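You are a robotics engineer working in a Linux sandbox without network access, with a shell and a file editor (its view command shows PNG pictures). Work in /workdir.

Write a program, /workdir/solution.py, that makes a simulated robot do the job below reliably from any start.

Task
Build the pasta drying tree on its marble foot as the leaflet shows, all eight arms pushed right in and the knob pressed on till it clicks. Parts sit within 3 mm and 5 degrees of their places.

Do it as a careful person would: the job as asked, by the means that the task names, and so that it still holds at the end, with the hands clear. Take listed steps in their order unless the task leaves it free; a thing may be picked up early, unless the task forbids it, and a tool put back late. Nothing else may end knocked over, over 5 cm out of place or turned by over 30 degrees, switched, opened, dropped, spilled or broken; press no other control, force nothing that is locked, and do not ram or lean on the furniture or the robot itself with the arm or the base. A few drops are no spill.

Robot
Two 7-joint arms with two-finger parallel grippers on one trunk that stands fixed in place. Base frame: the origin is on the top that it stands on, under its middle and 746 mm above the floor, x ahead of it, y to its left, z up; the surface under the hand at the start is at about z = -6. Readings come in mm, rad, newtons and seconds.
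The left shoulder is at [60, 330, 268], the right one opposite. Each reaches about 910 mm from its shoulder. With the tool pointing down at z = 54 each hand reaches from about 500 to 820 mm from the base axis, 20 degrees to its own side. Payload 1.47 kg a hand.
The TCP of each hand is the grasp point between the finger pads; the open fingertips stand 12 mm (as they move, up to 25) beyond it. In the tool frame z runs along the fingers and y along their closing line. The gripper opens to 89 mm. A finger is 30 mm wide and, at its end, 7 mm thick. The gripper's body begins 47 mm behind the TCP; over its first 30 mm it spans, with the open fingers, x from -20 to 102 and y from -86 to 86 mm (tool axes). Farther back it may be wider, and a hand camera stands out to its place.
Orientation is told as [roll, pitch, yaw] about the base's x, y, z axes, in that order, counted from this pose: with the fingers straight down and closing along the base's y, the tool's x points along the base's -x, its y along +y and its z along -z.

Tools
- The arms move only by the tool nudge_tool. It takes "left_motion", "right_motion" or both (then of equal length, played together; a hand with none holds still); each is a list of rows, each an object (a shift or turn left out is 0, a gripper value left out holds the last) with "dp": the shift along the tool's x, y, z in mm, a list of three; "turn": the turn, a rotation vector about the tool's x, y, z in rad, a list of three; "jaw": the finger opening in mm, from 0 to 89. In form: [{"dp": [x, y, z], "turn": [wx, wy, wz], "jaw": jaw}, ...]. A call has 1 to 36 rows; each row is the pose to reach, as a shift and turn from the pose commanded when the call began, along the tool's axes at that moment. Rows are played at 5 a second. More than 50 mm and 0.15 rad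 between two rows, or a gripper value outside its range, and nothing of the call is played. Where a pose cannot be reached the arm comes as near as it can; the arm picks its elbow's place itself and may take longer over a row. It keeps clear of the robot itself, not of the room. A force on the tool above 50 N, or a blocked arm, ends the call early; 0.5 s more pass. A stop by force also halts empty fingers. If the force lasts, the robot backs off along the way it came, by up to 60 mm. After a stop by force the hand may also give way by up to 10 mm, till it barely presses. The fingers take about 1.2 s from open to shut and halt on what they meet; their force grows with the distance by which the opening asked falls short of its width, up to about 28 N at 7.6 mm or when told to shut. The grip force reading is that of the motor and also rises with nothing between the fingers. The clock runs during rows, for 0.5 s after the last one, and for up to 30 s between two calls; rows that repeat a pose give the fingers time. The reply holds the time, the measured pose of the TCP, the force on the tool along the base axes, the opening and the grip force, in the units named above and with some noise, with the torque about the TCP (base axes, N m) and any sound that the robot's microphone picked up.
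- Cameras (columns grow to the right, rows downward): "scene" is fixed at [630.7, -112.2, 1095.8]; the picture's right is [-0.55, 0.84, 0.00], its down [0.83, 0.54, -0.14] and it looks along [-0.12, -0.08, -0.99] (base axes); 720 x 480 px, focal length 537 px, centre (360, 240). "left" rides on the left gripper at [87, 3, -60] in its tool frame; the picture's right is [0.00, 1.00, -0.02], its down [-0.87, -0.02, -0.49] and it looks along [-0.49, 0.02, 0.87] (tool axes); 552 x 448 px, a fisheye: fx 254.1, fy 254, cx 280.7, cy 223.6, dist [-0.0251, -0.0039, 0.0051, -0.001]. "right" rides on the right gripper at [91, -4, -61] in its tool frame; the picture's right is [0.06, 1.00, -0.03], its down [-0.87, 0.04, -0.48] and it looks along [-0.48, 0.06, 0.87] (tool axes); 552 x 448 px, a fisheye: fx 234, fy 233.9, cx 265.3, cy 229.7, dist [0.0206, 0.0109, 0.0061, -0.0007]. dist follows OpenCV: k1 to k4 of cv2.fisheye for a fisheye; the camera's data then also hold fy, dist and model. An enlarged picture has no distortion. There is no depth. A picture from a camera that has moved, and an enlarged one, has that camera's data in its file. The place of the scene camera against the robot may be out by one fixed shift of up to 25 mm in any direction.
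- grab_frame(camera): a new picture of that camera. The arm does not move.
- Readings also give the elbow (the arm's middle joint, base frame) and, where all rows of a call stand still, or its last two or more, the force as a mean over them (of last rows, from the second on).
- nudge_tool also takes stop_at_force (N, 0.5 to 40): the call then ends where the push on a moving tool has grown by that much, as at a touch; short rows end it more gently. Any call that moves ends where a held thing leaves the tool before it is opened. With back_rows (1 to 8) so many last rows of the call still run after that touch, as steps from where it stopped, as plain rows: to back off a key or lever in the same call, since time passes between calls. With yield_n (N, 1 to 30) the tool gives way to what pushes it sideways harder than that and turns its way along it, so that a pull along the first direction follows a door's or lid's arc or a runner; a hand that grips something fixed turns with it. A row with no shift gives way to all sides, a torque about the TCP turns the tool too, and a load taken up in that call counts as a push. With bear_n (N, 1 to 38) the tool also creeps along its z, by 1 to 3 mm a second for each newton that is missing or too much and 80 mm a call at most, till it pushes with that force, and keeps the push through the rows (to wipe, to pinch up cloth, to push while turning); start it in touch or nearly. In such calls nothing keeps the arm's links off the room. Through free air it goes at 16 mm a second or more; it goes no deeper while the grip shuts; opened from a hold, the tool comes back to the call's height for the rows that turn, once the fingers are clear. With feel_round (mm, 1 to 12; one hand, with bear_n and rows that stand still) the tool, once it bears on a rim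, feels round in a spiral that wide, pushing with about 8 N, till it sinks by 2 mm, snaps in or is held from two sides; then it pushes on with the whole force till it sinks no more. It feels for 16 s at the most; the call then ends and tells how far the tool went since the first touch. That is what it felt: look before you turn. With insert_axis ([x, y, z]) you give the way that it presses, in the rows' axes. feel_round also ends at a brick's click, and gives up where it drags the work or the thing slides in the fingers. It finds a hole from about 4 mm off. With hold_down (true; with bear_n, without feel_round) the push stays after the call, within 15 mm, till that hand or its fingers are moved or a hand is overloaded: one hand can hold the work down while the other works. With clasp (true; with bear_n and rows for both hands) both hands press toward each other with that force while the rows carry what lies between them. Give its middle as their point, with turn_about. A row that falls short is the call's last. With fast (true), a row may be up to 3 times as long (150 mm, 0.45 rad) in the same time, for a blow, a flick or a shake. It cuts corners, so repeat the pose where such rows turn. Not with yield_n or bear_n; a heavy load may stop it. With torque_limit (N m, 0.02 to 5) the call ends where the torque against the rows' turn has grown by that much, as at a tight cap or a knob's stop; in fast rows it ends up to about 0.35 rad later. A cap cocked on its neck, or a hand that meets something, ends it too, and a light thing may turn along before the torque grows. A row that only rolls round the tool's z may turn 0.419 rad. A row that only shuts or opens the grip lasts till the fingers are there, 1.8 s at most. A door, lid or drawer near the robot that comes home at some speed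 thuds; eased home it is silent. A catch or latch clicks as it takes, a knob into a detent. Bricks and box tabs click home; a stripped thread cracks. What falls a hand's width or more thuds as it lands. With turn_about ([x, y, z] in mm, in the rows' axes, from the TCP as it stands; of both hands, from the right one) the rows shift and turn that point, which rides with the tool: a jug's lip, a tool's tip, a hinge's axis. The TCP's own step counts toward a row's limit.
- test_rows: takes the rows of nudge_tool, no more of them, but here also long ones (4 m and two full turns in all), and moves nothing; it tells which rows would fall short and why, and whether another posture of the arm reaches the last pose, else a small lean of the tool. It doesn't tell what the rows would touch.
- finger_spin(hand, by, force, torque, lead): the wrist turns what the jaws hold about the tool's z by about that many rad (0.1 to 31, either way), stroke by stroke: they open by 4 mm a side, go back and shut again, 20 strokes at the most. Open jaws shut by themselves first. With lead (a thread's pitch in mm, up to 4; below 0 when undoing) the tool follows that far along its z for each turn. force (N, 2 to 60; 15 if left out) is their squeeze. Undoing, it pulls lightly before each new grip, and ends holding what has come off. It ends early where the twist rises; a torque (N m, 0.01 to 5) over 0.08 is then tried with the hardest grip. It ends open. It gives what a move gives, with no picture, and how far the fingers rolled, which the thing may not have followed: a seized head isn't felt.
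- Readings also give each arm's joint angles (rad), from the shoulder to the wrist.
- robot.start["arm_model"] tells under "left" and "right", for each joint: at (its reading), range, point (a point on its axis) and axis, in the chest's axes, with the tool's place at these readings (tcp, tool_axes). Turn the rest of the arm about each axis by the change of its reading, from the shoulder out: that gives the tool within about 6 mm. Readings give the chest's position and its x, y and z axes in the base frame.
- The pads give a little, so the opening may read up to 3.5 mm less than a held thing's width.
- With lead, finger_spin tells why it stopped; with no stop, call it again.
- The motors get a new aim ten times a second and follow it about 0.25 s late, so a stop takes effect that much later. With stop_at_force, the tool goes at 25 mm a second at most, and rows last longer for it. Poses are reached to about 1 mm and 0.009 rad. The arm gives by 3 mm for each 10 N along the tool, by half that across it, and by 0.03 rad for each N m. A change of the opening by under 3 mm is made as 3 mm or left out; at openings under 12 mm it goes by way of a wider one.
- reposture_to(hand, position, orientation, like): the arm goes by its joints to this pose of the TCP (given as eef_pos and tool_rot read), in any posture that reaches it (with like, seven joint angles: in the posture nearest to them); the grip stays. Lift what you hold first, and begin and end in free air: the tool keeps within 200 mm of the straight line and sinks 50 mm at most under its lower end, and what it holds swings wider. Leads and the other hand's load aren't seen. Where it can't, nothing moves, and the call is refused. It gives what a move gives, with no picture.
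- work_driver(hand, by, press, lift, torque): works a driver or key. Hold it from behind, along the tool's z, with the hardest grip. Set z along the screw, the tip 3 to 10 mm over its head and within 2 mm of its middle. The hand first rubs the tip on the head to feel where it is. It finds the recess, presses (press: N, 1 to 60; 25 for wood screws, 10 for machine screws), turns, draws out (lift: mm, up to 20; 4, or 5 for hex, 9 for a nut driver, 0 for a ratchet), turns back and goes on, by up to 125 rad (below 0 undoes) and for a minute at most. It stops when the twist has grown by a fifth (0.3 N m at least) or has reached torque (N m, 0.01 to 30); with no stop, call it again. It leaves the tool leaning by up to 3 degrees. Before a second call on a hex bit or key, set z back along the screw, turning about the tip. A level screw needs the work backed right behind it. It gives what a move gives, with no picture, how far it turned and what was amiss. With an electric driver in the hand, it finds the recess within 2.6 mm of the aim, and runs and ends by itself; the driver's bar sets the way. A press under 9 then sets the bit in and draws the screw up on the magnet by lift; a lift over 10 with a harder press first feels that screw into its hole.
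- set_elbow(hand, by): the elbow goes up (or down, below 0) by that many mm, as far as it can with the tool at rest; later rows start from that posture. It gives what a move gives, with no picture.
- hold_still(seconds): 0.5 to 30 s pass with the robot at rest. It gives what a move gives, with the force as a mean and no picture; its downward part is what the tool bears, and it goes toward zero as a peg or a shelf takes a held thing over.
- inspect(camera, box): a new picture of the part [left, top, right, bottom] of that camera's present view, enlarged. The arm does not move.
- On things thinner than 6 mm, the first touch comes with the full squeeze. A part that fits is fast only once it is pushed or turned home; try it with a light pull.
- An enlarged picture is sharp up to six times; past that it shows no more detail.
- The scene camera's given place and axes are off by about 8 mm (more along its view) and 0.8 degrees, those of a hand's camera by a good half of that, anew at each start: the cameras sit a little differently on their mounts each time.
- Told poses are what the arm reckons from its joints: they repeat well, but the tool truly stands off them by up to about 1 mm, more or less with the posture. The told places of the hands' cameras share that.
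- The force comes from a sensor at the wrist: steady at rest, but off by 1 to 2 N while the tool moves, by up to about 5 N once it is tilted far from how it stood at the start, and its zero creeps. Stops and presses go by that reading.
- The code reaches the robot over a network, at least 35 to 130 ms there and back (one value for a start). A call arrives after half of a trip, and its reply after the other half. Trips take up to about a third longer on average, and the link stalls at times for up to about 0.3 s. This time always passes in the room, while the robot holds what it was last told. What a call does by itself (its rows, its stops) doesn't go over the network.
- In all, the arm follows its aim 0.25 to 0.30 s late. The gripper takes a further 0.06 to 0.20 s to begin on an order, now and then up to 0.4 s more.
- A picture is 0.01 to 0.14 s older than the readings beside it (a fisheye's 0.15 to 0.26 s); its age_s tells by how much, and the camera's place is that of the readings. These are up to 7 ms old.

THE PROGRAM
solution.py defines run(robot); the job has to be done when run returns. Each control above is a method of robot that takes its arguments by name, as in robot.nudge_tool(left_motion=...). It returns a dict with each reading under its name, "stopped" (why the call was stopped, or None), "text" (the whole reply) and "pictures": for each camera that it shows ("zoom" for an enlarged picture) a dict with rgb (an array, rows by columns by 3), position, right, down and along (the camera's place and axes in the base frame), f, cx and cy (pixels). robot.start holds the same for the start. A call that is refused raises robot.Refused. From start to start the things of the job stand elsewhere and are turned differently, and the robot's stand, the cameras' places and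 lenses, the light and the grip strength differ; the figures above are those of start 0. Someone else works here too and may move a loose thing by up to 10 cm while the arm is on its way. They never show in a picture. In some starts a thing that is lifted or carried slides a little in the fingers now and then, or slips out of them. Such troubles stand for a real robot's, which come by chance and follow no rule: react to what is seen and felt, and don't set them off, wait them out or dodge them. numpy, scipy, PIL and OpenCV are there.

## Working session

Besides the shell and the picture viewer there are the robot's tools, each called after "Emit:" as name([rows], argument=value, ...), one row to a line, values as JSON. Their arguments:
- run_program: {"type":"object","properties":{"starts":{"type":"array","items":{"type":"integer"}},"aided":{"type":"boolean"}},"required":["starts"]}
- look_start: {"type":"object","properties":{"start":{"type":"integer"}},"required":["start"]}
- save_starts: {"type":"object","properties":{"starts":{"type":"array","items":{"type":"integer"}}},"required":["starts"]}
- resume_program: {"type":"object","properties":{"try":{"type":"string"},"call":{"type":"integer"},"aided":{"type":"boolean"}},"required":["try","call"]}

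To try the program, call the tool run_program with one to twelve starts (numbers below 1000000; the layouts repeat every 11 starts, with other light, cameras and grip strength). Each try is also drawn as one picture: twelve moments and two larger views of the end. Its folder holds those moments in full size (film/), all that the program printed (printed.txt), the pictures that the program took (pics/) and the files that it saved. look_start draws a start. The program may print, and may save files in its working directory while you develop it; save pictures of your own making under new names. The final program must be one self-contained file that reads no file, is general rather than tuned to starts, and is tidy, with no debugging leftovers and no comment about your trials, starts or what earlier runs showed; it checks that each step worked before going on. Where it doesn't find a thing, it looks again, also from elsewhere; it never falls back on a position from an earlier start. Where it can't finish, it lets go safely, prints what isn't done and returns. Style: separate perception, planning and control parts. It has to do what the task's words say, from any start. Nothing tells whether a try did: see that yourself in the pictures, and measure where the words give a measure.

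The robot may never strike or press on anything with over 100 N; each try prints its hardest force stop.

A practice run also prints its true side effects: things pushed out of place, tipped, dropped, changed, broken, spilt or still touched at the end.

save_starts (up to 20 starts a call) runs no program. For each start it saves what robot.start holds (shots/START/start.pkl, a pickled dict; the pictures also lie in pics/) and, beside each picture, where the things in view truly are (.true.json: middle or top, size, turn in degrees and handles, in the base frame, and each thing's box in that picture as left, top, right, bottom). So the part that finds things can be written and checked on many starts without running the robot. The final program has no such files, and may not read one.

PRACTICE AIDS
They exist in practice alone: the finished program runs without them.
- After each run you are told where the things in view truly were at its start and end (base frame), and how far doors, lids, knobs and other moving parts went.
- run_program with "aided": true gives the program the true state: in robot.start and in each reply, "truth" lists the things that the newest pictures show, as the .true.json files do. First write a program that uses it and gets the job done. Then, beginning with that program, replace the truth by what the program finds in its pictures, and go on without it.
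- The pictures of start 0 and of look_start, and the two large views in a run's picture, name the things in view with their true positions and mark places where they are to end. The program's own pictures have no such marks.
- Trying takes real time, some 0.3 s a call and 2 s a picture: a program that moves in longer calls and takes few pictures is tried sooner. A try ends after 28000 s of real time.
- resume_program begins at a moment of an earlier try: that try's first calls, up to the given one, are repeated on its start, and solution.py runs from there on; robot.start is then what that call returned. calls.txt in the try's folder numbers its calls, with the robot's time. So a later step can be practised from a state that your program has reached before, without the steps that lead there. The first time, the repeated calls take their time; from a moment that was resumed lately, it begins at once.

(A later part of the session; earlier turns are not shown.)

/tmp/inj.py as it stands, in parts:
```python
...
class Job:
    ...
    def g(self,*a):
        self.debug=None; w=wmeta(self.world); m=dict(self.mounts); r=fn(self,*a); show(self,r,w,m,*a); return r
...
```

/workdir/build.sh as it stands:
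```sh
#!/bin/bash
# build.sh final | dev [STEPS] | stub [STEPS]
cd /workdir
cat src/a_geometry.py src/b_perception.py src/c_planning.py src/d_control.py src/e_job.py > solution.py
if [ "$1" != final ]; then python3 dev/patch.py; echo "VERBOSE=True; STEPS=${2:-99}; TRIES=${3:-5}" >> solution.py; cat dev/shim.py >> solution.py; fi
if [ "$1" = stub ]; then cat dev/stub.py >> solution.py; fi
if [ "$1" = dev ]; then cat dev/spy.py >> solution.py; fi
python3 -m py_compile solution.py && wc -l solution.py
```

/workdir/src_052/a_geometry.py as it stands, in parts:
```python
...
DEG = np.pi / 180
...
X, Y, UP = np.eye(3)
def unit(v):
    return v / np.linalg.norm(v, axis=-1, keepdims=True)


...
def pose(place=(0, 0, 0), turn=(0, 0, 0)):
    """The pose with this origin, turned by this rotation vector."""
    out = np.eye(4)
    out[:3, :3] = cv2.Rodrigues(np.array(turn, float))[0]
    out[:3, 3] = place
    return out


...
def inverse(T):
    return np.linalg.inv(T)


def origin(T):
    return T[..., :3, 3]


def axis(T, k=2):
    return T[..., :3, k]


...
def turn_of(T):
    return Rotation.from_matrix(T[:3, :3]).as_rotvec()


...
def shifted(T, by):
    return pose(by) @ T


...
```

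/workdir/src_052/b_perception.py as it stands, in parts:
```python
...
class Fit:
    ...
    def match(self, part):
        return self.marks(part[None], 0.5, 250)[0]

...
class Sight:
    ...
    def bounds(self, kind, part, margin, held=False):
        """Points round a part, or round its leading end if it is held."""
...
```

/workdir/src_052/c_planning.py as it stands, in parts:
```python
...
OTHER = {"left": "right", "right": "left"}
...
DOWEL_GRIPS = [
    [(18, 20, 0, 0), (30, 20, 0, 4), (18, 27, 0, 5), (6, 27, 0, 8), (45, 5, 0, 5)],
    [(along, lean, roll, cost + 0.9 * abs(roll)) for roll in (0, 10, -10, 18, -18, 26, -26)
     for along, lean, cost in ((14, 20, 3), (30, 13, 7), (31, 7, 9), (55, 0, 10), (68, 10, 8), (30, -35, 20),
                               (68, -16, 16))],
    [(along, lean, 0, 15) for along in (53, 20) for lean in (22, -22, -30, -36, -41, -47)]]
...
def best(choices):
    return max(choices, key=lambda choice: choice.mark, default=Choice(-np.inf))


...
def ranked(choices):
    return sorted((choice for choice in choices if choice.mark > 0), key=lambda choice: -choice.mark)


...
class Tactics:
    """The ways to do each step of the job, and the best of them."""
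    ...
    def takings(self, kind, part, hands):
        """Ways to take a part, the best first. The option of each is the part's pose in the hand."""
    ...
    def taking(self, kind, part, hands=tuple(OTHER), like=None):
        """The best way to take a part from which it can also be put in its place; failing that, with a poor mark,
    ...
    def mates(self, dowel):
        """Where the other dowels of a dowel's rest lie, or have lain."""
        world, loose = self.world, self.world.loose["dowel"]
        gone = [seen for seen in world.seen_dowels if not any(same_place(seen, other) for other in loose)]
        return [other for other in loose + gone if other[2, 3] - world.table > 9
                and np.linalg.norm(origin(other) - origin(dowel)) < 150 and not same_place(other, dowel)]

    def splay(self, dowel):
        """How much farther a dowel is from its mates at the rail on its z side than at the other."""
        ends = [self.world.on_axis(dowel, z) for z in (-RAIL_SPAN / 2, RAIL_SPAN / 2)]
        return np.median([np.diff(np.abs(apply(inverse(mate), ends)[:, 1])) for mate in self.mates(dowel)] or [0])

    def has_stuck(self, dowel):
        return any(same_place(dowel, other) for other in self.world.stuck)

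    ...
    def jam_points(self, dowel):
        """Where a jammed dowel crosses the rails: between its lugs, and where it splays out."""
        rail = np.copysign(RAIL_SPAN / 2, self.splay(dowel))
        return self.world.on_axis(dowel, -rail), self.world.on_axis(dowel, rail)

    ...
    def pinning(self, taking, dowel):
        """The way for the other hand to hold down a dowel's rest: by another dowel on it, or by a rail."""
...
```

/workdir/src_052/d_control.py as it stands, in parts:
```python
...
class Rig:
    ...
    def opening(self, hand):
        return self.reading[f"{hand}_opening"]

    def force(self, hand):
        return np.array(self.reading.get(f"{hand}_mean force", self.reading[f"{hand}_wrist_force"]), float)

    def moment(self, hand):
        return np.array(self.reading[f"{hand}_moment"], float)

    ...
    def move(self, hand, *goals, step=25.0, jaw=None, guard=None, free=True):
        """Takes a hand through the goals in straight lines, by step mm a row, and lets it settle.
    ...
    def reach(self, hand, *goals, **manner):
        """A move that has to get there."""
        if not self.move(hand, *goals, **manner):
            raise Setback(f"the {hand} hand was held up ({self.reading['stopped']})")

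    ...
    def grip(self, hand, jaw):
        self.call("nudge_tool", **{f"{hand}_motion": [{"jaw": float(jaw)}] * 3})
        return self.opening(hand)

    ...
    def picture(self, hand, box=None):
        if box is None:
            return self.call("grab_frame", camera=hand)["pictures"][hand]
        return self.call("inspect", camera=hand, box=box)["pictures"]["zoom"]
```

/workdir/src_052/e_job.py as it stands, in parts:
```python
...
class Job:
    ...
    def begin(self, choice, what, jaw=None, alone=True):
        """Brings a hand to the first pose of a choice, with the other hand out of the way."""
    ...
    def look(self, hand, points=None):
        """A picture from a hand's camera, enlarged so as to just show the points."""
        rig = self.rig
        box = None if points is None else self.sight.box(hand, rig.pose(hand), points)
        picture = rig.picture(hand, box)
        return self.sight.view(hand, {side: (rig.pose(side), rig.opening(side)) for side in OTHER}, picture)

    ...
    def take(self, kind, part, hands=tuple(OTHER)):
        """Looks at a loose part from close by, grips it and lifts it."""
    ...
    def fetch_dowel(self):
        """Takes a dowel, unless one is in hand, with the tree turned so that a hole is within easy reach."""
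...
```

View /workdir/pics/s.png

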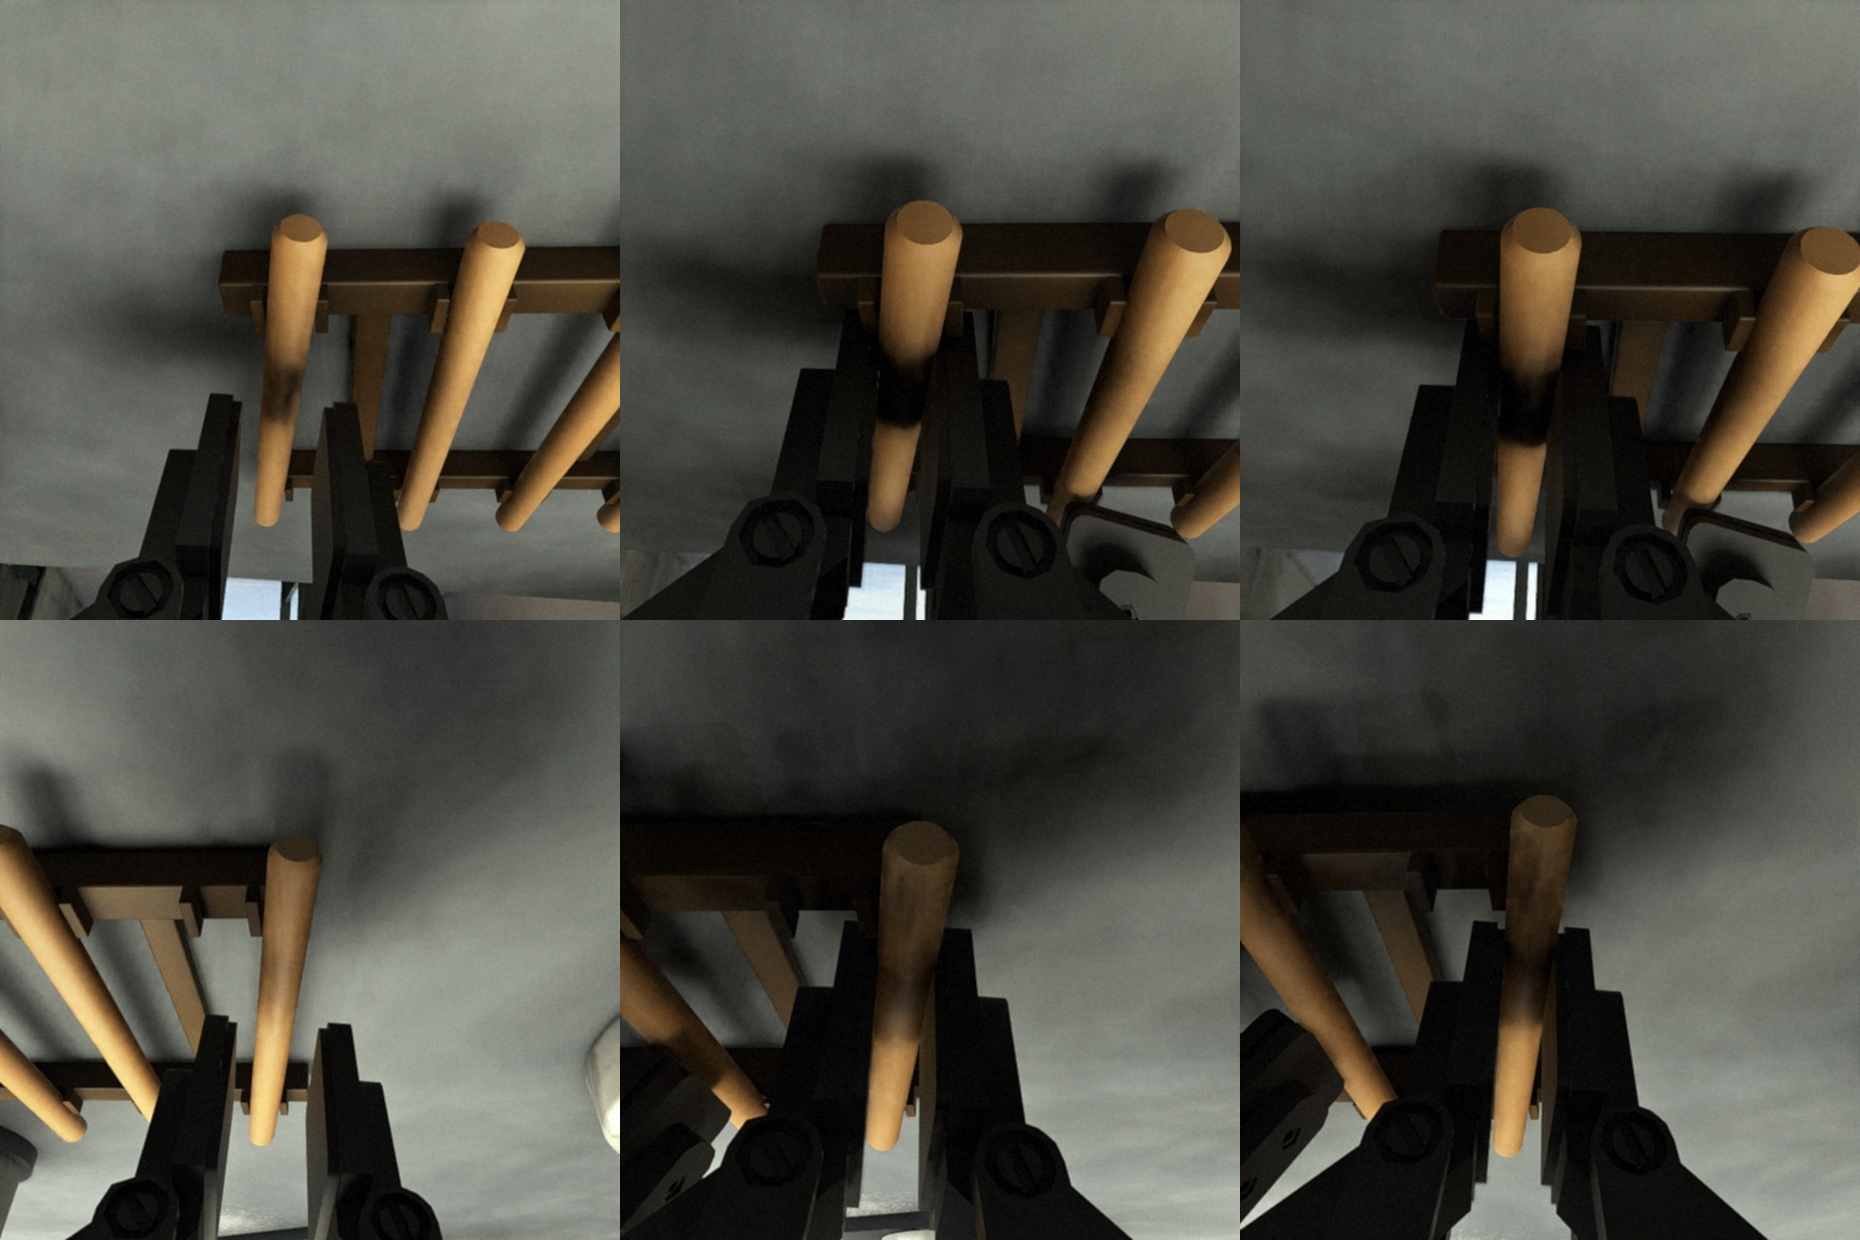

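```bash
cd /workdir && python3 - <<'E'
from PIL import Image
import numpy as np
ims=[]
for n in (197,200,217,221,240,244):
    im=Image.open(f'runs/045_start34/pics/{n}_zoom.png').convert('RGB'); w,h=im.size
    a=np.array(im.crop((int(w*.25),int(h*.28),int(w*.65),int(h*.68))).resize((560,560),Image.BICUBIC))/255.
    ims.append((np.clip(a*1.8,0,1)**.55*255).astype('uint8'))
print(w,h)
Image.fromarray(np.vstack([np.hstack(ims[:3]),np.hstack(ims[3:])])).save('pics/s.png')
E
```

```text
552 552
```

View /workdir/pics/s.png

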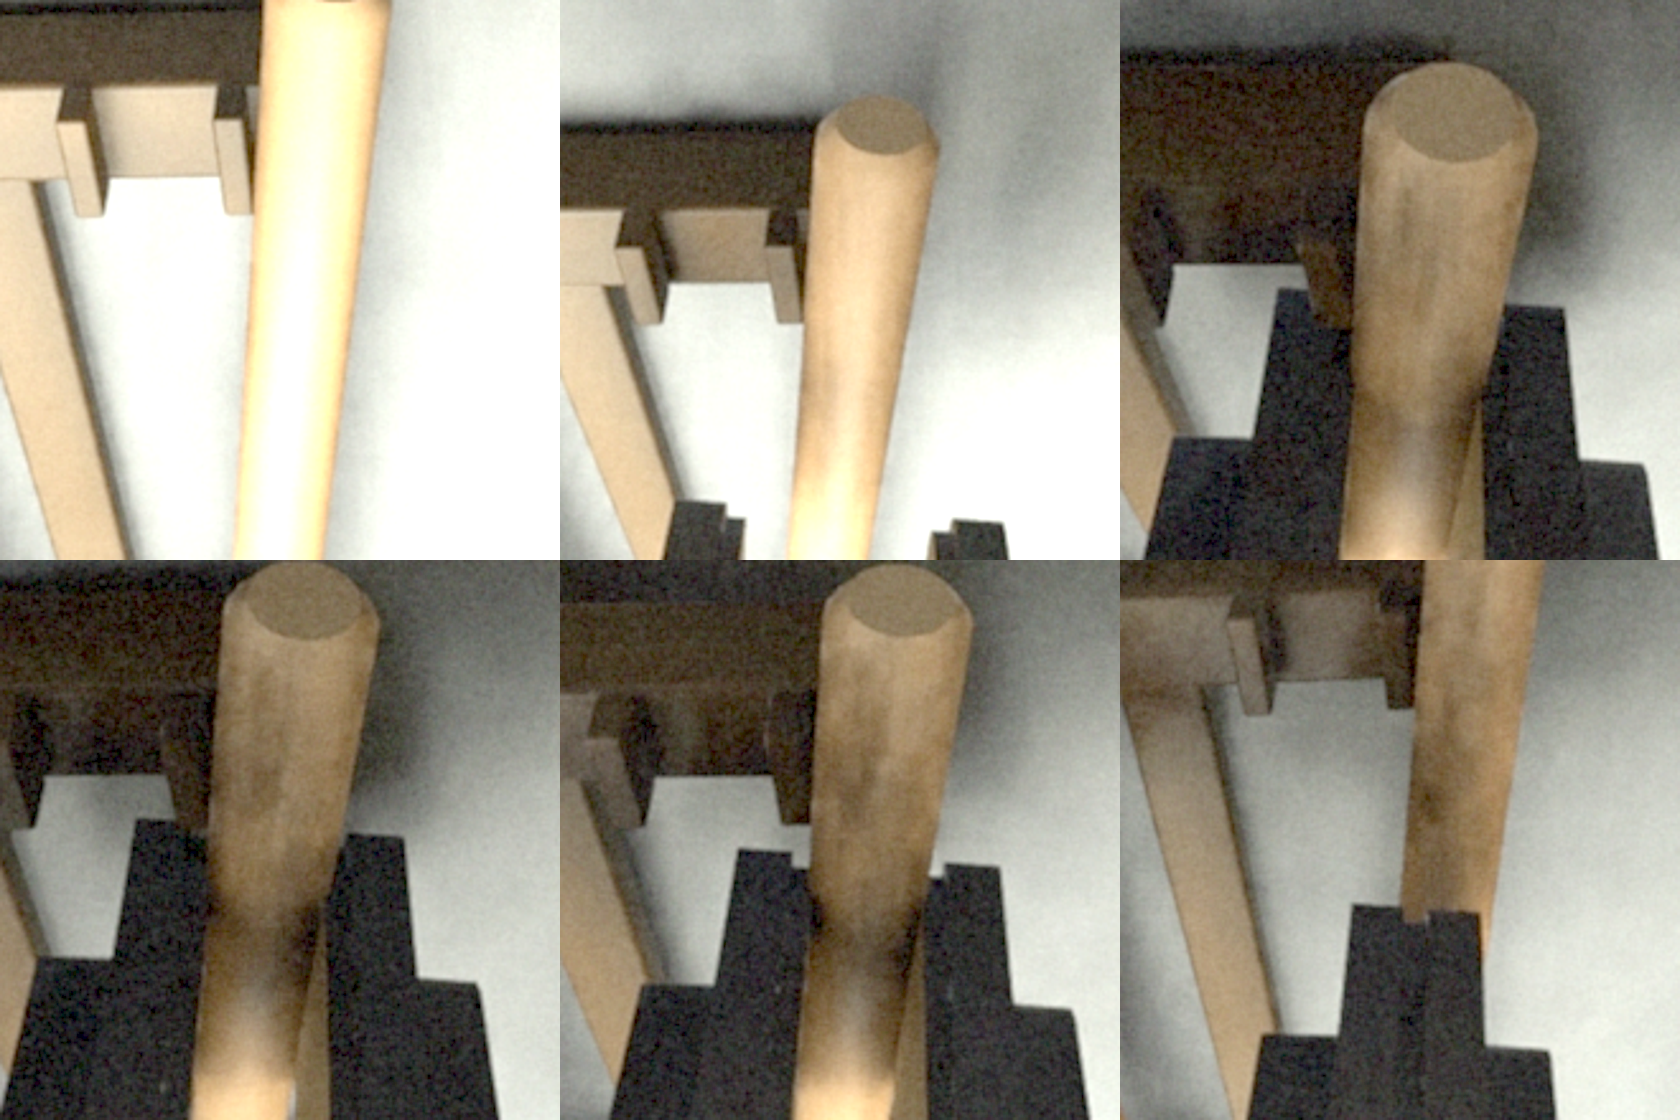

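```bash
cd /workdir && grep -ah "^X" runs/043_*/printed.txt | cut -c1-200 | tail -n +2; grep -n "TIGHT_ROLL\|DOWEL_\|HOLE_" src/a_geometry.py; for r in runs/036_start34 runs/036_start43 runs/037_start34 runs/037_start43 runs/041_start34 runs/041_start43; do echo $r; grep -a "^lift\|^  rest" $r/printed.txt | grep -a -A1 "^lift" | grep -v "^--" | cut -c1-130 | paste - - | cut -c1-170; done
```

```text
X grip [32.7  5.8 17.6] pin [ 73.6 -86.   32.3]
X 0 22 F [-1.8  0.1 -0.1] M [ 0.2 -0.4  0.4] d [0. 0. 0.] [0. 0. 0.] pin 25.0 0.0 dow -162.0 0 [6.0, 17.0] rest 116.0 0 [-6.0, 11.0]
X up4 24 F [-2.4 -2.1 -4.4] M [ 0.7 -3.  -0.5] d [-0.9  0.  -0.9] [-0.2  3.6 -0.4] pin 25.0 0.0 dow -162.0 0 [6.0, 17.0] rest 116.0 0 [-6.0, 11.0]
X roll15 26 F [-2.3 -3.6 -4. ] M [ 0.  -1.   0.7] d [-0.  -1.6  0.2] [-6.4  4.  -0.1] pin 25.0 0.0 dow -161.0 0 [6.0, 17.0] rest 116.0 0 [-6.0, 11.0]
X roll-15 28 F [-1.4 -2.  -0.4] M [-0.6 -1.3 -1.7] d [ 0.   7.7 -3.2] [23.5  3.7  0.1] pin 24.0 -0.3 dow -161.0 0 [6.0, 17.0] rest 116.0 0 [-6.0, 11.0]
X roll0 30 F [-0.7  0.  -0.3] M [ 0.6 -1.1 -0.3] d [-0.3  3.8  0.7] [8.7 4.  0.2] pin 23.0 -0.3 dow -161.0 0 [6.0, 17.0] rest 117.0 0 [-6.0, 11.0]
X test 32 F [-1.1 -4.6 -5.4] M [ 0.8 -2.7  0.1] d [0.1 4.6 0.7] [8.8 5.8 0.1] pin 24.0 -0.3 dow -161.0 0 [6.0, 17.0] rest 117.0 0 [-6.0, 11.0]
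X up4 34 F [ 1.5  1.7 -0.3] M [ 0.3  1.3 -1.5] d [0.3 4.5 0.9] [8.5 4.4 0.1] pin 23.0 -0.3 dow -161.0 0 [6.0, 17.0] rest 117.0 0 [-6.0, 11.0]
X yaw4 36 F [ 0.9 -4.3 -0.3] M [0.2 0.9 4.1] d [-1.1  4.5  1. ] [ 8.6  4.8 -3. ] pin 23.0 -0.2 dow -161.0 0 [6.0, 17.0] rest 117.0 0 [-6.0, 11.0]
X yaw-4 38 F [ 1.4  5.7 -0.3] M [-0.8 -1.4 -4.8] d [-0.8  4.6  1. ] [8.4 5.1 3.1] pin 23.0 -0.2 dow -161.0 0 [6.0, 17.0] rest 117.0 0 [-6.0, 11.0]
X yaw0 40 F [ 0.9  0.6 -0.2] M [ 0.4 -1.1 -0.1] d [-1.2  4.4  1. ] [8.7 4.8 0.4] pin 22.0 -0.2 dow -161.0 0 [6.0, 17.0] rest 117.0 0 [-6.0, 11.0]
X test 42 F [-1.4 -3.3 -5. ] M [ 0.6 -2.2  0.6] d [-0.5  5.   0.9] [8.7 5.7 0.2] pin 23.0 -0.2 dow -160.0 0 [6.0, 17.0] rest 117.0 0 [-6.0, 11.0]
X up4 44 F [ 1.   3.1 -0.2] M [-0.3  1.4 -0.2] d [-0.5  4.9  0.9] [8.7 4.4 0.1] pin 23.0 -0.2 dow -161.0 0 [6.0, 17.0] rest 117.0 0 [-6.0, 11.0]
X saw6 46 F [-4.3  1.  -1.3] M [ 0.3 -1.3  1.6] d [0.6 5.  0.9] [8.7 4.2 0.4] pin 23.0 -0.2 dow -160.0 0 [6.0, 17.0] rest 118.0 0 [-6.0, 11.0]
X saw-6 48 F [ 4.6  3.3 -0.3] M [-0.5  0.5 -2.4] d [-2.8  3.5  0.8] [ 8.5  5.1 -0.6] pin 22.0 -0.2 dow -161.0 0 [6.0, 17.0] rest 117.0 0 [-6.0, 11.0]
X saw0 50 F [-2.1 -1.4 -0.4] M [ 0.5 -0.  -0.3] d [-2.1  3.9  1. ] [ 8.7  4.8 -0. ] pin 22.0 -0.2 dow -161.0 0 [6.0, 17.0] rest 117.0 0 [-6.0, 11.0]
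X test 52 F [-1.1 -2.5 -5.5] M [-0.7 -1.7  0.6] d [-0.2  4.7  1.8] [8.1 5.7 0.2] pin 23.0 0.2 dow -160.0 1 [7.0, 18.0] rest 118.0 0 [-6.0, 12.0]
29:HOLE_HEIGHT, HOLE_DEPTH, HOLE_RADIUS, HOLE_RISE = 39.1, 23.3, 5.7, 5 * DEG
30:DOWEL_LENGTH, DOWEL_RADIUS = 160.0, 5.4                     # origin: middle; z away from the head
31:DOWEL_ROOT, DOWEL_PLAY = -68.4, 2 * DEG                     # where it pivots in its hole, and how far
32:TIGHT_ROLL = 23 * DEG                                       # it only fits tightly so near to a quarter turn
38:HULL = {"post": [(POST_WIDTH / 2, -70), (POST_WIDTH / 2, 70)], "dowel": [(DOWEL_RADIUS, -78), (DOWEL_RADIUS, 78)],
167:        mouth = pose(np.array([DISC_RADIUS, 0, HOLE_HEIGHT]) * self.scale, Y * (np.pi / 2 - HOLE_RISE))
168:        out = (DOWEL_LENGTH / 2 - HOLE_DEPTH) * self.scale
runs/036_start34
lift [237.6  21.9   7.9] [([180.0, 57.0, 0.0], 150.0, 0)] [([180.0, 56.0, 20.0], 151.0, 7)]	  rest False 0.24 0.28
lift [236.7  21.4   8.7] [([180.0, 57.0, 0.0], 151.0, 0)] [([180.0, 57.0, 20.0], 150.0, 7)]	  rest False 0.23 0.27
lift [236.6  21.9   8.4] [([180.0, 58.0, 0.0], 150.0, 0)] [([182.0, 58.0, 0.0], 148.0, 0)]	  rest True 0.97 0.28
runs/036_start43
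lift [ 546.8 -185.1   12.4] [([570.0, -248.0, 3.0], 115.0, 0)] [([570.0, -248.0, 26.0], 115.0, 0)]	  rest False 0.26 0.21
lift [ 547.5 -184.7   11.9] [([570.0, -247.0, 3.0], 115.0, 0)] [([571.0, -246.0, 22.0], 116.0, 4)]	  rest False 0.25 0.21
lift [ 547.4 -183.4   12.8] [([571.0, -245.0, 3.0], 115.0, 0)] [([571.0, -244.0, 21.0], 115.0, 5)]	  rest False 0.30 0.22
lift [ 549.3 -182.4   12.2] [([572.0, -245.0, 3.0], 115.0, 0)] [([573.0, -243.0, 21.0], 115.0, 4)]	  rest False 0.29 0.22
lift [ 551.1 -180.5   12.3] [([573.0, -243.0, 3.0], 114.0, 0)] [([573.0, -242.0, 22.0], 114.0, 4)]	  rest False 0.28 0.22
lift [ 552.3 -179.7   12.2] [([574.0, -243.0, 3.0], 113.0, 0)] [([575.0, -243.0, 25.0], 114.0, 2)]	  rest False 0.01 0.18
lift [ 553.9 -178.7   12.7] [([576.0, -241.0, 3.0], 113.0, 0)] [([575.0, -242.0, 3.0], 114.0, 0)]	  rest True 0.96 0.18
runs/037_start34
lift [236.7  21.1   9.6] [([180.0, 57.0, 0.0], 150.0, 0)] [([179.0, 60.0, 0.0], 148.0, 0)]	  rest True 0.94 0.27
runs/037_start43
lift [ 547.1 -185.1   12.2] [([570.0, -248.0, 3.0], 115.0, 0)] [([571.0, -248.0, 27.0], 115.0, 0)]	  rest False 0.26 0.21
lift [ 547.9 -185.3   11.5] [([571.0, -248.0, 3.0], 115.0, 0)] [([572.0, -247.0, 21.0], 117.0, 6)]	  rest False 0.27 0.22
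lift [ 548.1 -184.2   12.4] [([572.0, -246.0, 3.0], 116.0, 0)] [([573.0, -244.0, 19.0], 118.0, 6)]	  rest False 0.28 0.22
lift [ 549.8 -181.8   12.3] [([575.0, -244.0, 3.0], 116.0, 0)] [([575.0, -241.0, 20.0], 118.0, 5)]	  rest False 0.28 0.22
lift [ 546.1 -178.3   10.1] [([574.0, -240.0, 3.0], 120.0, 0)] [([570.0, -235.0, 3.0], 119.0, 0)]	  rest True 0.79 0.21
runs/041_start34
lift [237.7  21.4   8.4] [([180.0, 57.0, 0.0], 150.0, 0)] [([180.0, 57.0, 23.0], 150.0, 0)]	  rest False 0.24 0.22
lift [237.6  21.    9.1] [([181.0, 57.0, 0.0], 150.0, 0)] [([180.0, 56.0, 17.0], 151.0, 10)]	  rest False 0.32 0.27
lift [237.7  21.1   8.7] [([180.0, 57.0, 0.0], 150.0, 0)] [([180.0, 55.0, 18.0], 151.0, 9)]	  rest False 0.28 0.27
lift [237.6  20.4   8.5] [([180.0, 56.0, 0.0], 151.0, 0)] [([182.0, 56.0, 15.0], 151.0, 5)]	  rest False 0.21 0.22
lift [238.2  20.9   9.1] [([181.0, 56.0, 0.0], 151.0, 0)] [([182.0, 56.0, 16.0], 151.0, 6)]	  rest False 0.30 0.27
lift [238.4  20.2   9. ] [([181.0, 56.0, 0.0], 151.0, 0)] [([182.0, 57.0, 15.0], 150.0, 5)]	  rest False 0.21 0.22
lift [238.8  21.4   9.4] [([182.0, 57.0, 0.0], 150.0, 0)] [([183.0, 57.0, 14.0], 150.0, 5)]	  rest False 0.24 0.22
lift [238.6  21.2   9.9] [([181.0, 57.0, 0.0], 150.0, 0)] [([189.0, 55.0, 0.0], 147.0, 0)]	  rest True 0.57 0.22
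lift [ 714.9 -204.9    8.6] [([725.0, -223.0, 0.0], 108.0, 0)] [([725.0, -224.0, 0.0], 108.0, 0)]	  rest True 0.98 0.32
runs/041_start43
lift [ 545.2 -183.4   12.6] [([569.0, -246.0, 3.0], 115.0, 0)] [([568.0, -246.0, 19.0], 115.0, 12)]	  rest False 0.32 0.20
lift [ 546.4 -183.7   11.8] [([570.0, -247.0, 3.0], 115.0, 0)] [([569.0, -245.0, 19.0], 115.0, 5)]	  rest False 0.36 0.20
lift [ 546.5 -183.3   11.9] [([570.0, -246.0, 3.0], 115.0, 0)] [([569.0, -246.0, 18.0], 115.0, 5)]	  rest False 0.39 0.20
lift [ 546.5 -183.7   13.3] [([570.0, -247.0, 3.0], 115.0, 0)] [([570.0, -245.0, 18.0], 115.0, 5)]	  rest False 0.38 0.20
lift [ 547.7 -184.    13. ] [([571.0, -247.0, 3.0], 115.0, 0)] [([566.0, -241.0, 3.0], 112.0, 0)]	  rest True 0.69 0.20
```

```bash
cd /workdir && cat > /tmp/j.py <<'E'
import re,sys,numpy as np
AB={34:((205.5,-20.5),(269,64)),43:((496,-200),(600,-168))}
for r in ['036_start34','036_start43','037_start34','037_start43','041_start34','041_start43']:
    L=open(f'/workdir/runs/{r}/printed.txt',errors='ignore').read().split('\n'); print(r)
    cur=[];g=None
    for l in L:
        m=re.match(r'\s+\. (\d+) (\w+) nud (\w) ([\d.]+) \[(.*?)\] F \[(.*?)\] M \[(.*?)\] o ([\d.]+)',l)
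        if m:
            e=dict(n=int(m[1]),f=m[2],h=m[3],p=np.array(m[5].split(),float),F=np.array(m[6].split(),float),M=np.array(m[7].split(','),float),o=float(m[8]))
            if e['f']=='grasp': g=e; cur=[]
            if e['f']=='unhook': cur.append(e)
        if l.startswith('lift') and cur:
            c=np.array(re.match(r'lift \[(.*?)\]',l)[1].split(),float); last=c
        if l.startswith('  rest') and cur:
            n=int(r[-2:]); u=np.subtract(AB[n][1],AB[n][0]); u=np.r_[u/np.linalg.norm(u),0]; v=np.cross([0,0,1],u); R=np.array([u,v,[0,0,1]])
            pins=[e for e in cur if e['h']!=g['h']]; pin=max(pins,key=lambda e:e['F'][2])
            ls=[e for e in cur if e['h']==g['h']]
            print(' ',l[7:12],'grip',(R@(g['p']-last)).round().astype(int),'pin',(R@(pin['p']-last)).round().astype(int)[:2],'o',g['o'],' '.join('%d/%d/%d/%d'%(-e['F'][2],(R@e['F'])[1],10*(R@(e['M']-g['M']))[1],10*(e['M']-g['M'])[2]) for e in ls[:5]))
            cur=[]
E
python3 /tmp/j.py; grep -ah "X splays" runs/050*/printed.txt | sed 's/np.float64//g;s/np\.//g' | cut -c1-600
```

```text
036_start34
  False grip [-27   0  19] pin [31 57] o 10.3 2/1/2/0 7/1/1/-2
  False grip [-27   0  19] pin [28 93] o 10.3 2/0/1/0 5/1/0/-1
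  True  grip [-35   1  19] pin [ 23 125] o 10.3 -1/0/0/2 0/0/0/0
036_start43
  False grip [-20  -8  17] pin [ 40 -33] o 10.8 1/0/0/0 6/-1/1/-2
  False grip [-33  -8  16] pin [ 39 -35] o 10.4 0/1/-1/0 6/0/3/-1
  False grip [-33  -8  16] pin [ 37 -35] o 10.4 0/0/-1/0 6/0/3/-2
  False grip [-33  -7  16] pin [ 35 -36] o 10.4 1/0/-1/0 6/-1/2/-1
  False grip [-21  -8  16] pin [ 57 -34] o 10.8 0/0/-1/0 5/-1/3/-1
  True  grip [-20  -8  16] pin [ 55 -34] o 10.4 0/0/0/0 0/1/0/0
037_start34
  True  grip [-36   1  19] pin [33 56] o 10.3 0/3/0/5 6/2/-2/2 7/2/-2/1 7/2/-2/1 0/0/-1/0
037_start43
  False grip [-20  -8  17] pin [ 39 -33] o 10.8 3/-1/-2/0 9/-2/2/-1 10/-3/3/-1 11/-3/3/-1 12/-3/3/-2
  False grip [-33  -8  15] pin [ 38 -33] o 10.4 3/-1/-2/0 9/-3/3/-1 9/-3/3/-2 11/-4/3/-2 12/-4/3/-2
  False grip [-32  -9  16] pin [ 36 -36] o 10.4 3/-1/-1/0 8/-1/2/0 9/-2/3/0 11/-2/3/-1 12/-3/3/-1
  True  grip [-32  -2  16] pin [ 49 -18] o 10.4 0/2/0/1 5/2/4/2 2/2/0/2 3/2/2/2 5/1/3/1
041_start34
  False grip [-27   0  19] pin [32 57] o 10.3 11/1/2/0 13/0/-1/0 15/-1/1/0 16/-1/1/0 16/0/1/0
  False grip [-27   0  19] pin [28 95] o 10.3 9/0/2/0 13/0/0/-1 15/0/1/-1 15/0/1/-1 15/0/1/-1
  False grip [35  0 19] pin [-6 57] o 10.3 17/-3/0/1 18/-1/-2/0 20/-1/-2/0 21/-2/-2/0
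  False grip [-27   0  19] pin [ 25 126] o 10.3 3/2/1/0 4/2/-1/0 5/3/-1/0 5/4/-1/0 5/2/0/0
  False grip [36  0 18] pin [-38  80] o 10.3 10/-1/0/0 12/-1/-4/-1 12/-1/-3/-1 13/-1/-4/-1 14/0/-3/-1
  False grip [27  0 19] pin [-10  83] o 10.3 11/-1/0/0 12/0/-3/-1 13/0/-3/0 13/0/-3/-1 14/0/-3/-1
  True  grip [35  0 19] pin [-13 124] o 10.3 3/1/2/-1 4/2/-2/-2 4/2/-2/-2 5/2/-2/-2 4/2/-2/3
  True  grip [-24   5  19] pin [47 32] o 10.3 -2/0/1/0 0/0/0/0
041_start43
  False grip [-31   0  17] pin [ 29 -56] o 10.4 5/0/-3/0 14/-6/3/0 14/-4/4/0 14/-4/4/0 15/-4/4/0
  False grip [-32   1  17] pin [ 39 -94] o 10.4 7/-1/-3/0 12/-5/2/0 12/-5/1/0 13/-5/1/0 13/-5/1/0
  False grip [-32   0  18] pin [ 10 -98] o 10.4 11/-6/-2/0 11/-4/3/0 12/-5/2/0 12/-5/2/0 13/-6/1/0
  False grip [-31   0  18] pin [-31 -89] o 10.4 10/-5/-3/0 11/-5/3/2 12/-5/3/2 12/-5/2/2 13/-6/2/2
  True  grip [-32  -1  17] pin [ -18 -130] o 10.4 3/-3/-2/0 4/-4/3/1 4/-4/3/1 5/-5/2/1 5/-5/2/1
X splays [([214.0, 125.0, 6.0], (0.7), (-4.1), (10.6), False_), ([194.0, 162.0, 4.0], (0.7), (-3.0), (9.2), False_), ([217.0, 83.0, 6.0], (1.4), (-4.3), (10.8), False_), ([547.0, -183.0, 10.0], (-13.5), (-0.2), (15.4), True_), ([229.0, 45.0, 8.0], (-1.0), (-0.6), (12.6), False_), ([561.0, -228.0, 10.0], (-0.2), (-0.4), (15.1), False_), ([579.0, -265.0, 10.0], (-0.5), (-0.5), (14.8), False_), ([602.0, -298.0, 10.0], (-0.5), (-0.1), (15.1), False_)]
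```

```bash
cd /workdir && sed -n '19,60p' dev/x7.py; ls shots | tr '\n' ' '; grep -a "^calib\|^##" runs/041_start43/printed.txt | head -9 | cut -c1-200
```

```text
        v=self.look(hand,self.sight.bounds('dowel',dowel,18)); T=v.picture['truth']
        d=min([t for t in T if t['name']=='dowel arm'],key=lambda t:np.linalg.norm(t['centre']-origin(dowel)))
        r=[t for t in T if 'rest' in t['name'] and np.linalg.norm(t['centre']-origin(dowel))<120][0]
        print('X',tag,v.picture['n'],'F',R@(rig.force(hand)-idle[hand]),'M',R@(rig.moment(hand)-M0)*10,'d',R@(origin(rig.pose(hand))-origin(p0)),R@turn_of(rig.pose(hand)@inverse(p0))/DEG,'pin',(rig.force(helper)-idle[helper])[2].round(),(origin(rig.pose(helper))-h0)[2].round(1),'dow',d['yaw'],d['tilt'],d['foot_top_z'],'rest',r['yaw'],r['tilt'],r['foot_top_z'])
    def about(p,w): return pose(p,w)@pose(-p)
    up=lambda a:about(A,a*DEG*np.cross(u,UP))
    def go(*ms,step=2): rig.move(hand,*[m@g0 for m in ms],step=step,free=False)
    show('0')
    seq=[('up%d'%k,up(k)) for k in (1,2,4,7)]+[('back',up(0)),('down',up(-3))]+[('slide%d'%k,pose(-u*k)@up(2)) for k in (5,10,15)]+[('up%d'%k,pose(-u*12)@up(k)) for k in (4,7)]+[('lift%d'%k,pose(UP*k)@up(7)) for k in (3,9)]
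    for k,(tag,m) in enumerate(seq):
        go(m); show(tag)
    raise Done
Job.unhook=unhook
def experiment(job):
    w=job.world
    d=max(w.loose['dowel'],key=lambda d:abs(job.tactics.splay(d))*(abs(d[2,2])<0.06))
    print('X splays',[(origin(d).round().tolist(),round(job.tactics.splay(d),1),round(d[2,2]/DEG,1),round(d[2,3]-w.table,1),job.tactics.is_jammed(d)) for d in w.loose['dowel']])
    d[2,3]=w.table+17; w.stuck.append(d.copy())
    try: job.fetch_dowel()
    except Done: pass

DOWEL_GRIPS[:]=[(24,6,0,0),(24,0,0,0),(24,-10,0,0),(-24,10,0,0)]; UNUSUAL_DOWEL_GRIPS[:]=[]
def with_pinning(self,takings,dowel):
    return ranked([replace(t,mark=min(t.mark,self.pinning(t,dowel).mark)) for t in takings if np.linalg.norm(origin(t.poses[2])-self.jam_points(dowel)[0])<60])
Tactics.with_pinning=with_pinning
Tactics.leverage=lambda self,d,g,p:45-np.linalg.norm(p-self.jam_points(d)[1])/4
Tactics.taking=lambda self,kind,part,hands=tuple(OTHER),like=None: best(self.takings(kind,part,hands))
Job.fetch_dowel=lambda self:self.take('dowel',[d for d in self.world.loose['dowel'] if self.tactics.has_stuck(d)][0])
0 1 10 11 12 13 14 15 16 17 18 19 2 3 33 34 35 36 4 40 43 5 6 7 8 9 ## raising_the_hands call 0 t 0.0 real 0
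## plan {}
## finding_the_foot call 6 t 11.7 real 8
calib 10 of 10 foot [ 349.8 -126.3   20. ] table -5.0 D 163.5 [([349.0, -126.0, 7.0], [-6.0, 19.0], 164.0)] rms [0.5 0.4 0.4 0.7 0.8 1.2]
## finding_the_parts call 59 t 83.3 real 82
## the_post call 81 t 110.9 real 126
## the_head call 105 t 156.5 real 176
## laying_the_knob_ready call 131 t 200.9 real 226
## arm_1 call 131 t 200.9 real 227
```

```bash
cd /workdir && cat > dev/x9.py <<'E'
class Done(Exception): pass
def unhook(self,taking,dowel):
    rig,hand=self.rig,taking.hand
    choice=self.tactics.pinning(taking,dowel)
    helper=self.begin(choice,"hold the rest down",jaw=0,alone=False)
    clear,over,touch=choice.poses
    rig.reach(helper,over,step=12)
    idle={side:rig.force(side) for side in OTHER}; M0=rig.moment(hand)
    rig.move(helper,shifted(touch,-UP*14),step=2,guard=8,free=False)
    for _ in range(4):
        push=rig.force(helper)-idle[helper]
        rig.move(helper,shifted(rig.aim[helper],np.clip((push-20*UP)/[5,5,2],-6,6)),step=2,free=False)
    A,B=self.tactics.jam_points(dowel); u=unit(B-A); side=np.cross(UP,u)
    m=np.mean([origin(x) for x in self.tactics.mates(dowel)],0); sg=np.sign((B-m)@side); R=np.array([u,side,UP])
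    g0=rig.aim[hand]; p0=rig.pose(hand); h0=origin(rig.pose(helper))
    print('X grip',hand,R@(origin(g0)-A),R@axis(g0)*57,'pin',R@(h0-A),'outward',sg)
    def show(tag):
        v=self.look(hand,self.sight.bounds('dowel',dowel,18)); T=v.picture['truth']
        d=min([t for t in T if t['name']=='dowel arm'],key=lambda t:np.linalg.norm(t['centre']-origin(dowel)))
        r=[t for t in T if 'rest' in t['name'] and np.linalg.norm(t['centre']-origin(dowel))<120][0]
        print('X',tag,v.picture['n'],'F',R@(rig.force(hand)-idle[hand]),'M',R@(rig.moment(hand)-M0)*10,'d',R@(origin(rig.pose(hand))-origin(p0)),R@turn_of(rig.pose(hand)@inverse(p0))/DEG,'o',rig.opening(hand),'pin',(rig.force(helper)-idle[helper])[2].round(),'dow',d['yaw'],d['tilt'],d['foot_top_z'],'rest',r['yaw'],r['tilt'],r['foot_top_z'])
        if d['tilt']-r['tilt']>=2: print('X FREE'); raise Done
    def about(p,w): return pose(p,w)@pose(-p)
    up=lambda a:about(A,a*DEG*np.cross(u,UP)); yaw=lambda a:about(A,a*DEG*sg*UP)
    def go(*ms,step=2): rig.move(hand,*[m@g0 for m in ms],step=step,free=False)
    def test(tag,pre=np.eye(4)):
        go(pre); go(pre@up(1)); go(pre@up(2)); go(pre@up(4)); show(tag); go(up(0))
    show('0')
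    test('down',pose(-UP*5))
    test('out',yaw(3)@pose(-UP*1)); test('in',yaw(-3)@pose(-UP*1))
    rig.grip(hand,14); rig.move(hand,shifted(g0,-u*20),step=1,guard=3,free=False); show('touch')
    gap=(origin(g0)-origin(rig.pose(hand)))@u; base=g0
    for back in (3,0.5,-1):
        g0=shifted(base,-u*(gap-back)); rig.grip(hand,14); go(up(0)); rig.grip(hand,0); test('gap%.1f'%back)
    test('out',yaw(3)); test('in',yaw(-3))
    go(up(10)); show('up10')
    raise Done
Job.unhook=unhook
def experiment(job):
    w=job.world
    d=max(w.loose['dowel'],key=lambda d:abs(job.tactics.splay(d))*(abs(d[2,2])<0.06))
    d[2,3]=w.table+17; w.stuck.append(d.copy())
    try: job.fetch_dowel()
    except Done: pass
DOWEL_GRIPS[:]=[[(22,20,0,0),(22,13,0,4),(24,6,0,8),(24,0,0,12),(24,-10,0,12),(-24,10,0,12),(-22,-20,0,0),(-22,-30,0,0)],[],[]]
def with_pinning(self,takings,dowel):
    return ranked([replace(t,mark=min(t.mark,self.pinning(t,dowel).mark+10)) for t in takings if np.linalg.norm(origin(t.poses[2])-self.jam_points(dowel)[0])<60])
Tactics.with_pinning=with_pinning
Tactics.leverage=lambda self,d,g,p:45-np.linalg.norm(p-self.jam_points(d)[1])/4
Tactics.taking=lambda self,kind,part,hands=tuple(OTHER),like=None: best(self.takings(kind,part,hands))
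Job.fetch_dowel=lambda self:self.take('dowel',[d for d in self.world.loose['dowel'] if self.tactics.has_stuck(d)][0])
E
python3 dev/mkresume.py 041_start43 6 dev/x9.py
```

```text
2493 solution.py
state at call 131
```

Emit:
resume_program(try="041_start43", call=131, aided=true)

```text
start 43: the program ran to its end; ended at 353 s after 89 calls; force stops 0; side effects: yd tree arm2 is still touched; yd tree arm4 is still touched; picture: runs/053_start43/film.png
truly, at the start (base frame, mm): marble foot middle [349.0, -126.0, 7.0], turned 162.0 degrees; square post middle [446.0, -14.0, 7.0], turned -92.0 degrees; round head middle [333.0, -391.0, 32.0], turned 139.0 degrees; dowel arm middle [601.0, -298.0, 11.0], turned -155.0 degrees; dowel arm middle [578.0, -265.0, 11.0], turned -155.0 degrees; dowel arm middle [561.0, -228.0, 11.0], turned -155.0 degrees; dowel arm middle [546.0, -183.0, 11.0], turned -163.0 degrees; dowel arm middle [229.0, 46.0, 11.0], turned -163.0 degrees; dowel arm middle [217.0, 85.0, 11.0], turned -163.0 degrees; dowel arm middle [214.0, 126.0, 11.0], turned -163.0 degrees; dowel arm middle [194.0, 162.0, 11.0], turned -163.0 degrees; green knob middle [114.0, -166.0, 8.0], turned -125.0 degrees; leaflet middle [327.0, -605.0, 127.0], turned 142.0 degrees; dowel rest middle [569.0, -246.0, 3.0], turned 115.0 degrees; dowel rest middle [211.0, 104.0, 3.0], turned 107.0 degrees
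truly, at the end (base frame, mm): marble foot middle [349.0, -126.0, 7.0], turned 162.0 degrees; square post middle [349.0, -126.0, 87.0], turned -108.0 degrees; round head middle [350.0, -126.0, 191.0], turned 163.0 degrees; dowel arm middle [604.0, -298.0, 12.0], turned -155.0 degrees; dowel arm middle [584.0, -264.0, 12.0], turned -154.0 degrees; dowel arm middle [563.0, -228.0, 13.0], turned -155.0 degrees; dowel arm middle [548.0, -183.0, 14.0], turned -162.0 degrees; dowel arm middle [229.0, 46.0, 11.0], turned -163.0 degrees; dowel arm middle [217.0, 85.0, 11.0], turned -163.0 degrees; dowel arm middle [214.0, 126.0, 11.0], turned -163.0 degrees; dowel arm middle [194.0, 162.0, 11.0], turned -163.0 degrees; green knob middle [114.0, -166.0, 8.0], turned -125.0 degrees; dowel rest middle [572.0, -246.0, 5.0], turned 116.0 degrees; leaflet middle [327.0, -605.0, 127.0], turned 142.0 degrees
4] o 10.4  
X in 83 F [0.3 0.1 0.7] M [0.4 2.2 0.3] d [-4.1  2.6  0.9] [ 0.3 -3.5  2.9] o 10.4 pin 1.0 dow -160.0 3 [5.0, 24.0] rest 118.0 3 [-6.0, 18.0]
   . 84 test nud l 350.4 [ 568.2 -176.1   29.5] F [ 1.6 -2.3  1.2] M [0.0, 0.1, 0.25] o 10.4  
   . 85 unhook nud l 352.6 [ 571.7 -175.7   33.1] F [ 0.3 -0.1 -1.8] M [0.17, -0.38, 0.12] o 10.4  
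X up10 86 F [-0.6  0.2 -1.9] M [-0.1  3.7  1.1] d [-6.5  0.8  2.9] [ 0.2 -9.4  0.2] o 10.4 pin 4.0 dow -162.0 1 [8.0, 20.0] rest 116.0 1 [-6.0, 15.0]
```

```bash
cd /workdir && grep -ah "^X\|Error\|Setback" runs/053_*/printed.txt | cut -c1-200
```

```text
X grip left [32.8 -0.  17.3] [ -9.9  -0.  -56.2] pin [ 91.  102.9  30.5] outward -1.0
X 0 24 F [-1.4  0.4 -0. ] M [-0.  -0.1  0.5] d [0. 0. 0.] [-0. -0. -0.] o 10.4 pin 19.0 dow -162.0 0 [6.0, 17.0] rest 115.0 0 [-6.0, 11.0]
X down 29 F [-0.4 -2.5  4.1] M [-0.5  3.8 -0.3] d [-1.4  0.3  0.5] [ 0.2 -3.4  0.1] o 10.4 pin 18.0 dow -162.0 0 [6.0, 17.0] rest 115.0 0 [-6.0, 11.0]
X out 35 F [-2.9  6.7 -0.6] M [0.5 3.1 7.8] d [-1.8 -0.5 -0.5] [ 0.3 -3.4 -1.8] o 11.2 pin 19.0 dow -163.0 0 [6.0, 17.0] rest 115.0 0 [-6.0, 11.0]
X in 41 F [ 0.9 -5.3 -0.5] M [-0.2  3.6 -5. ] d [ 0.   0.5 -1.1] [-0.3 -3.4  1.7] o 10.8 pin 18.0 dow -161.0 0 [6.0, 17.0] rest 116.0 0 [-6.0, 11.0]
X touch 45 F [ 0.4  0.  -0.2] M [ 0.1  0.1 -0.1] d [-1.8  0.2  0. ] [-0.1 -0.2  0.1] o 14.4 pin 2.0 dow -162.0 0 [6.0, 17.0] rest 116.0 0 [-6.0, 11.0]
X gap3.0 53 F [-1.1  0.  -0.9] M [-0.2  3.6  1.9] d [-0.5  0.1  1.2] [ 0.1 -3.4 -0.1] o 10.4 pin 4.0 dow -162.0 0 [7.0, 18.0] rest 115.0 1 [-6.0, 13.0]
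X gap0.5 62 F [ 0.2 -0.  -1.7] M [0.2 3.9 0.5] d [-2.9  0.3  0.7] [ 0.3 -3.6 -0.1] o 10.4 pin 4.0 dow -163.0 0 [7.0, 18.0] rest 115.0 0 [-6.0, 13.0]
X gap-1.0 71 F [ 0.3 -1.2  0.3] M [-0.2  3.6  0. ] d [-4.3  0.7  0.4] [ 0.2 -3.4 -0.1] o 10.4 pin 3.0 dow -163.0 0 [6.0, 17.0] rest 115.0 0 [-6.0, 12.0]
X out 77 F [-2.2  2.  -0.1] M [-0.   4.2  2.7] d [-5.2 -1.2  0.1] [ 0.1 -3.2 -2.6] o 10.4 pin 4.0 dow -165.0 0 [6.0, 17.0] rest 113.0 0 [-6.0, 11.0]
X in 83 F [0.3 0.1 0.7] M [0.4 2.2 0.3] d [-4.1  2.6  0.9] [ 0.3 -3.5  2.9] o 10.4 pin 1.0 dow -160.0 3 [5.0, 24.0] rest 118.0 3 [-6.0, 18.0]
X up10 86 F [-0.6  0.2 -1.9] M [-0.1  3.7  1.1] d [-6.5  0.8  2.9] [ 0.2 -9.4  0.2] o 10.4 pin 4.0 dow -162.0 1 [8.0, 20.0] rest 116.0 1 [-6.0, 15.0]
```

```bash
cd /workdir && python3 - <<'E'
s=open('dev/x9.py').read()
a=s.index("    test('down'"); b=s.index("    test('out',yaw(3)); test")
s=s[:a]+'''    base=g0
    for far in (4,6.5,8.5,10.5,13):
        g0=shifted(base,-u*far); rig.grip(hand,14); go(up(0)); print('X open',far,R@(rig.force(hand)-idle[hand])); rig.grip(hand,0); test('far%.1f'%far)
'''+s[b:]
open('dev/x9.py','w').write(s)
E
python3 dev/mkresume.py 041_start43 6 dev/x9.py
```

```text
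2493 solution.py
state at call 131
```

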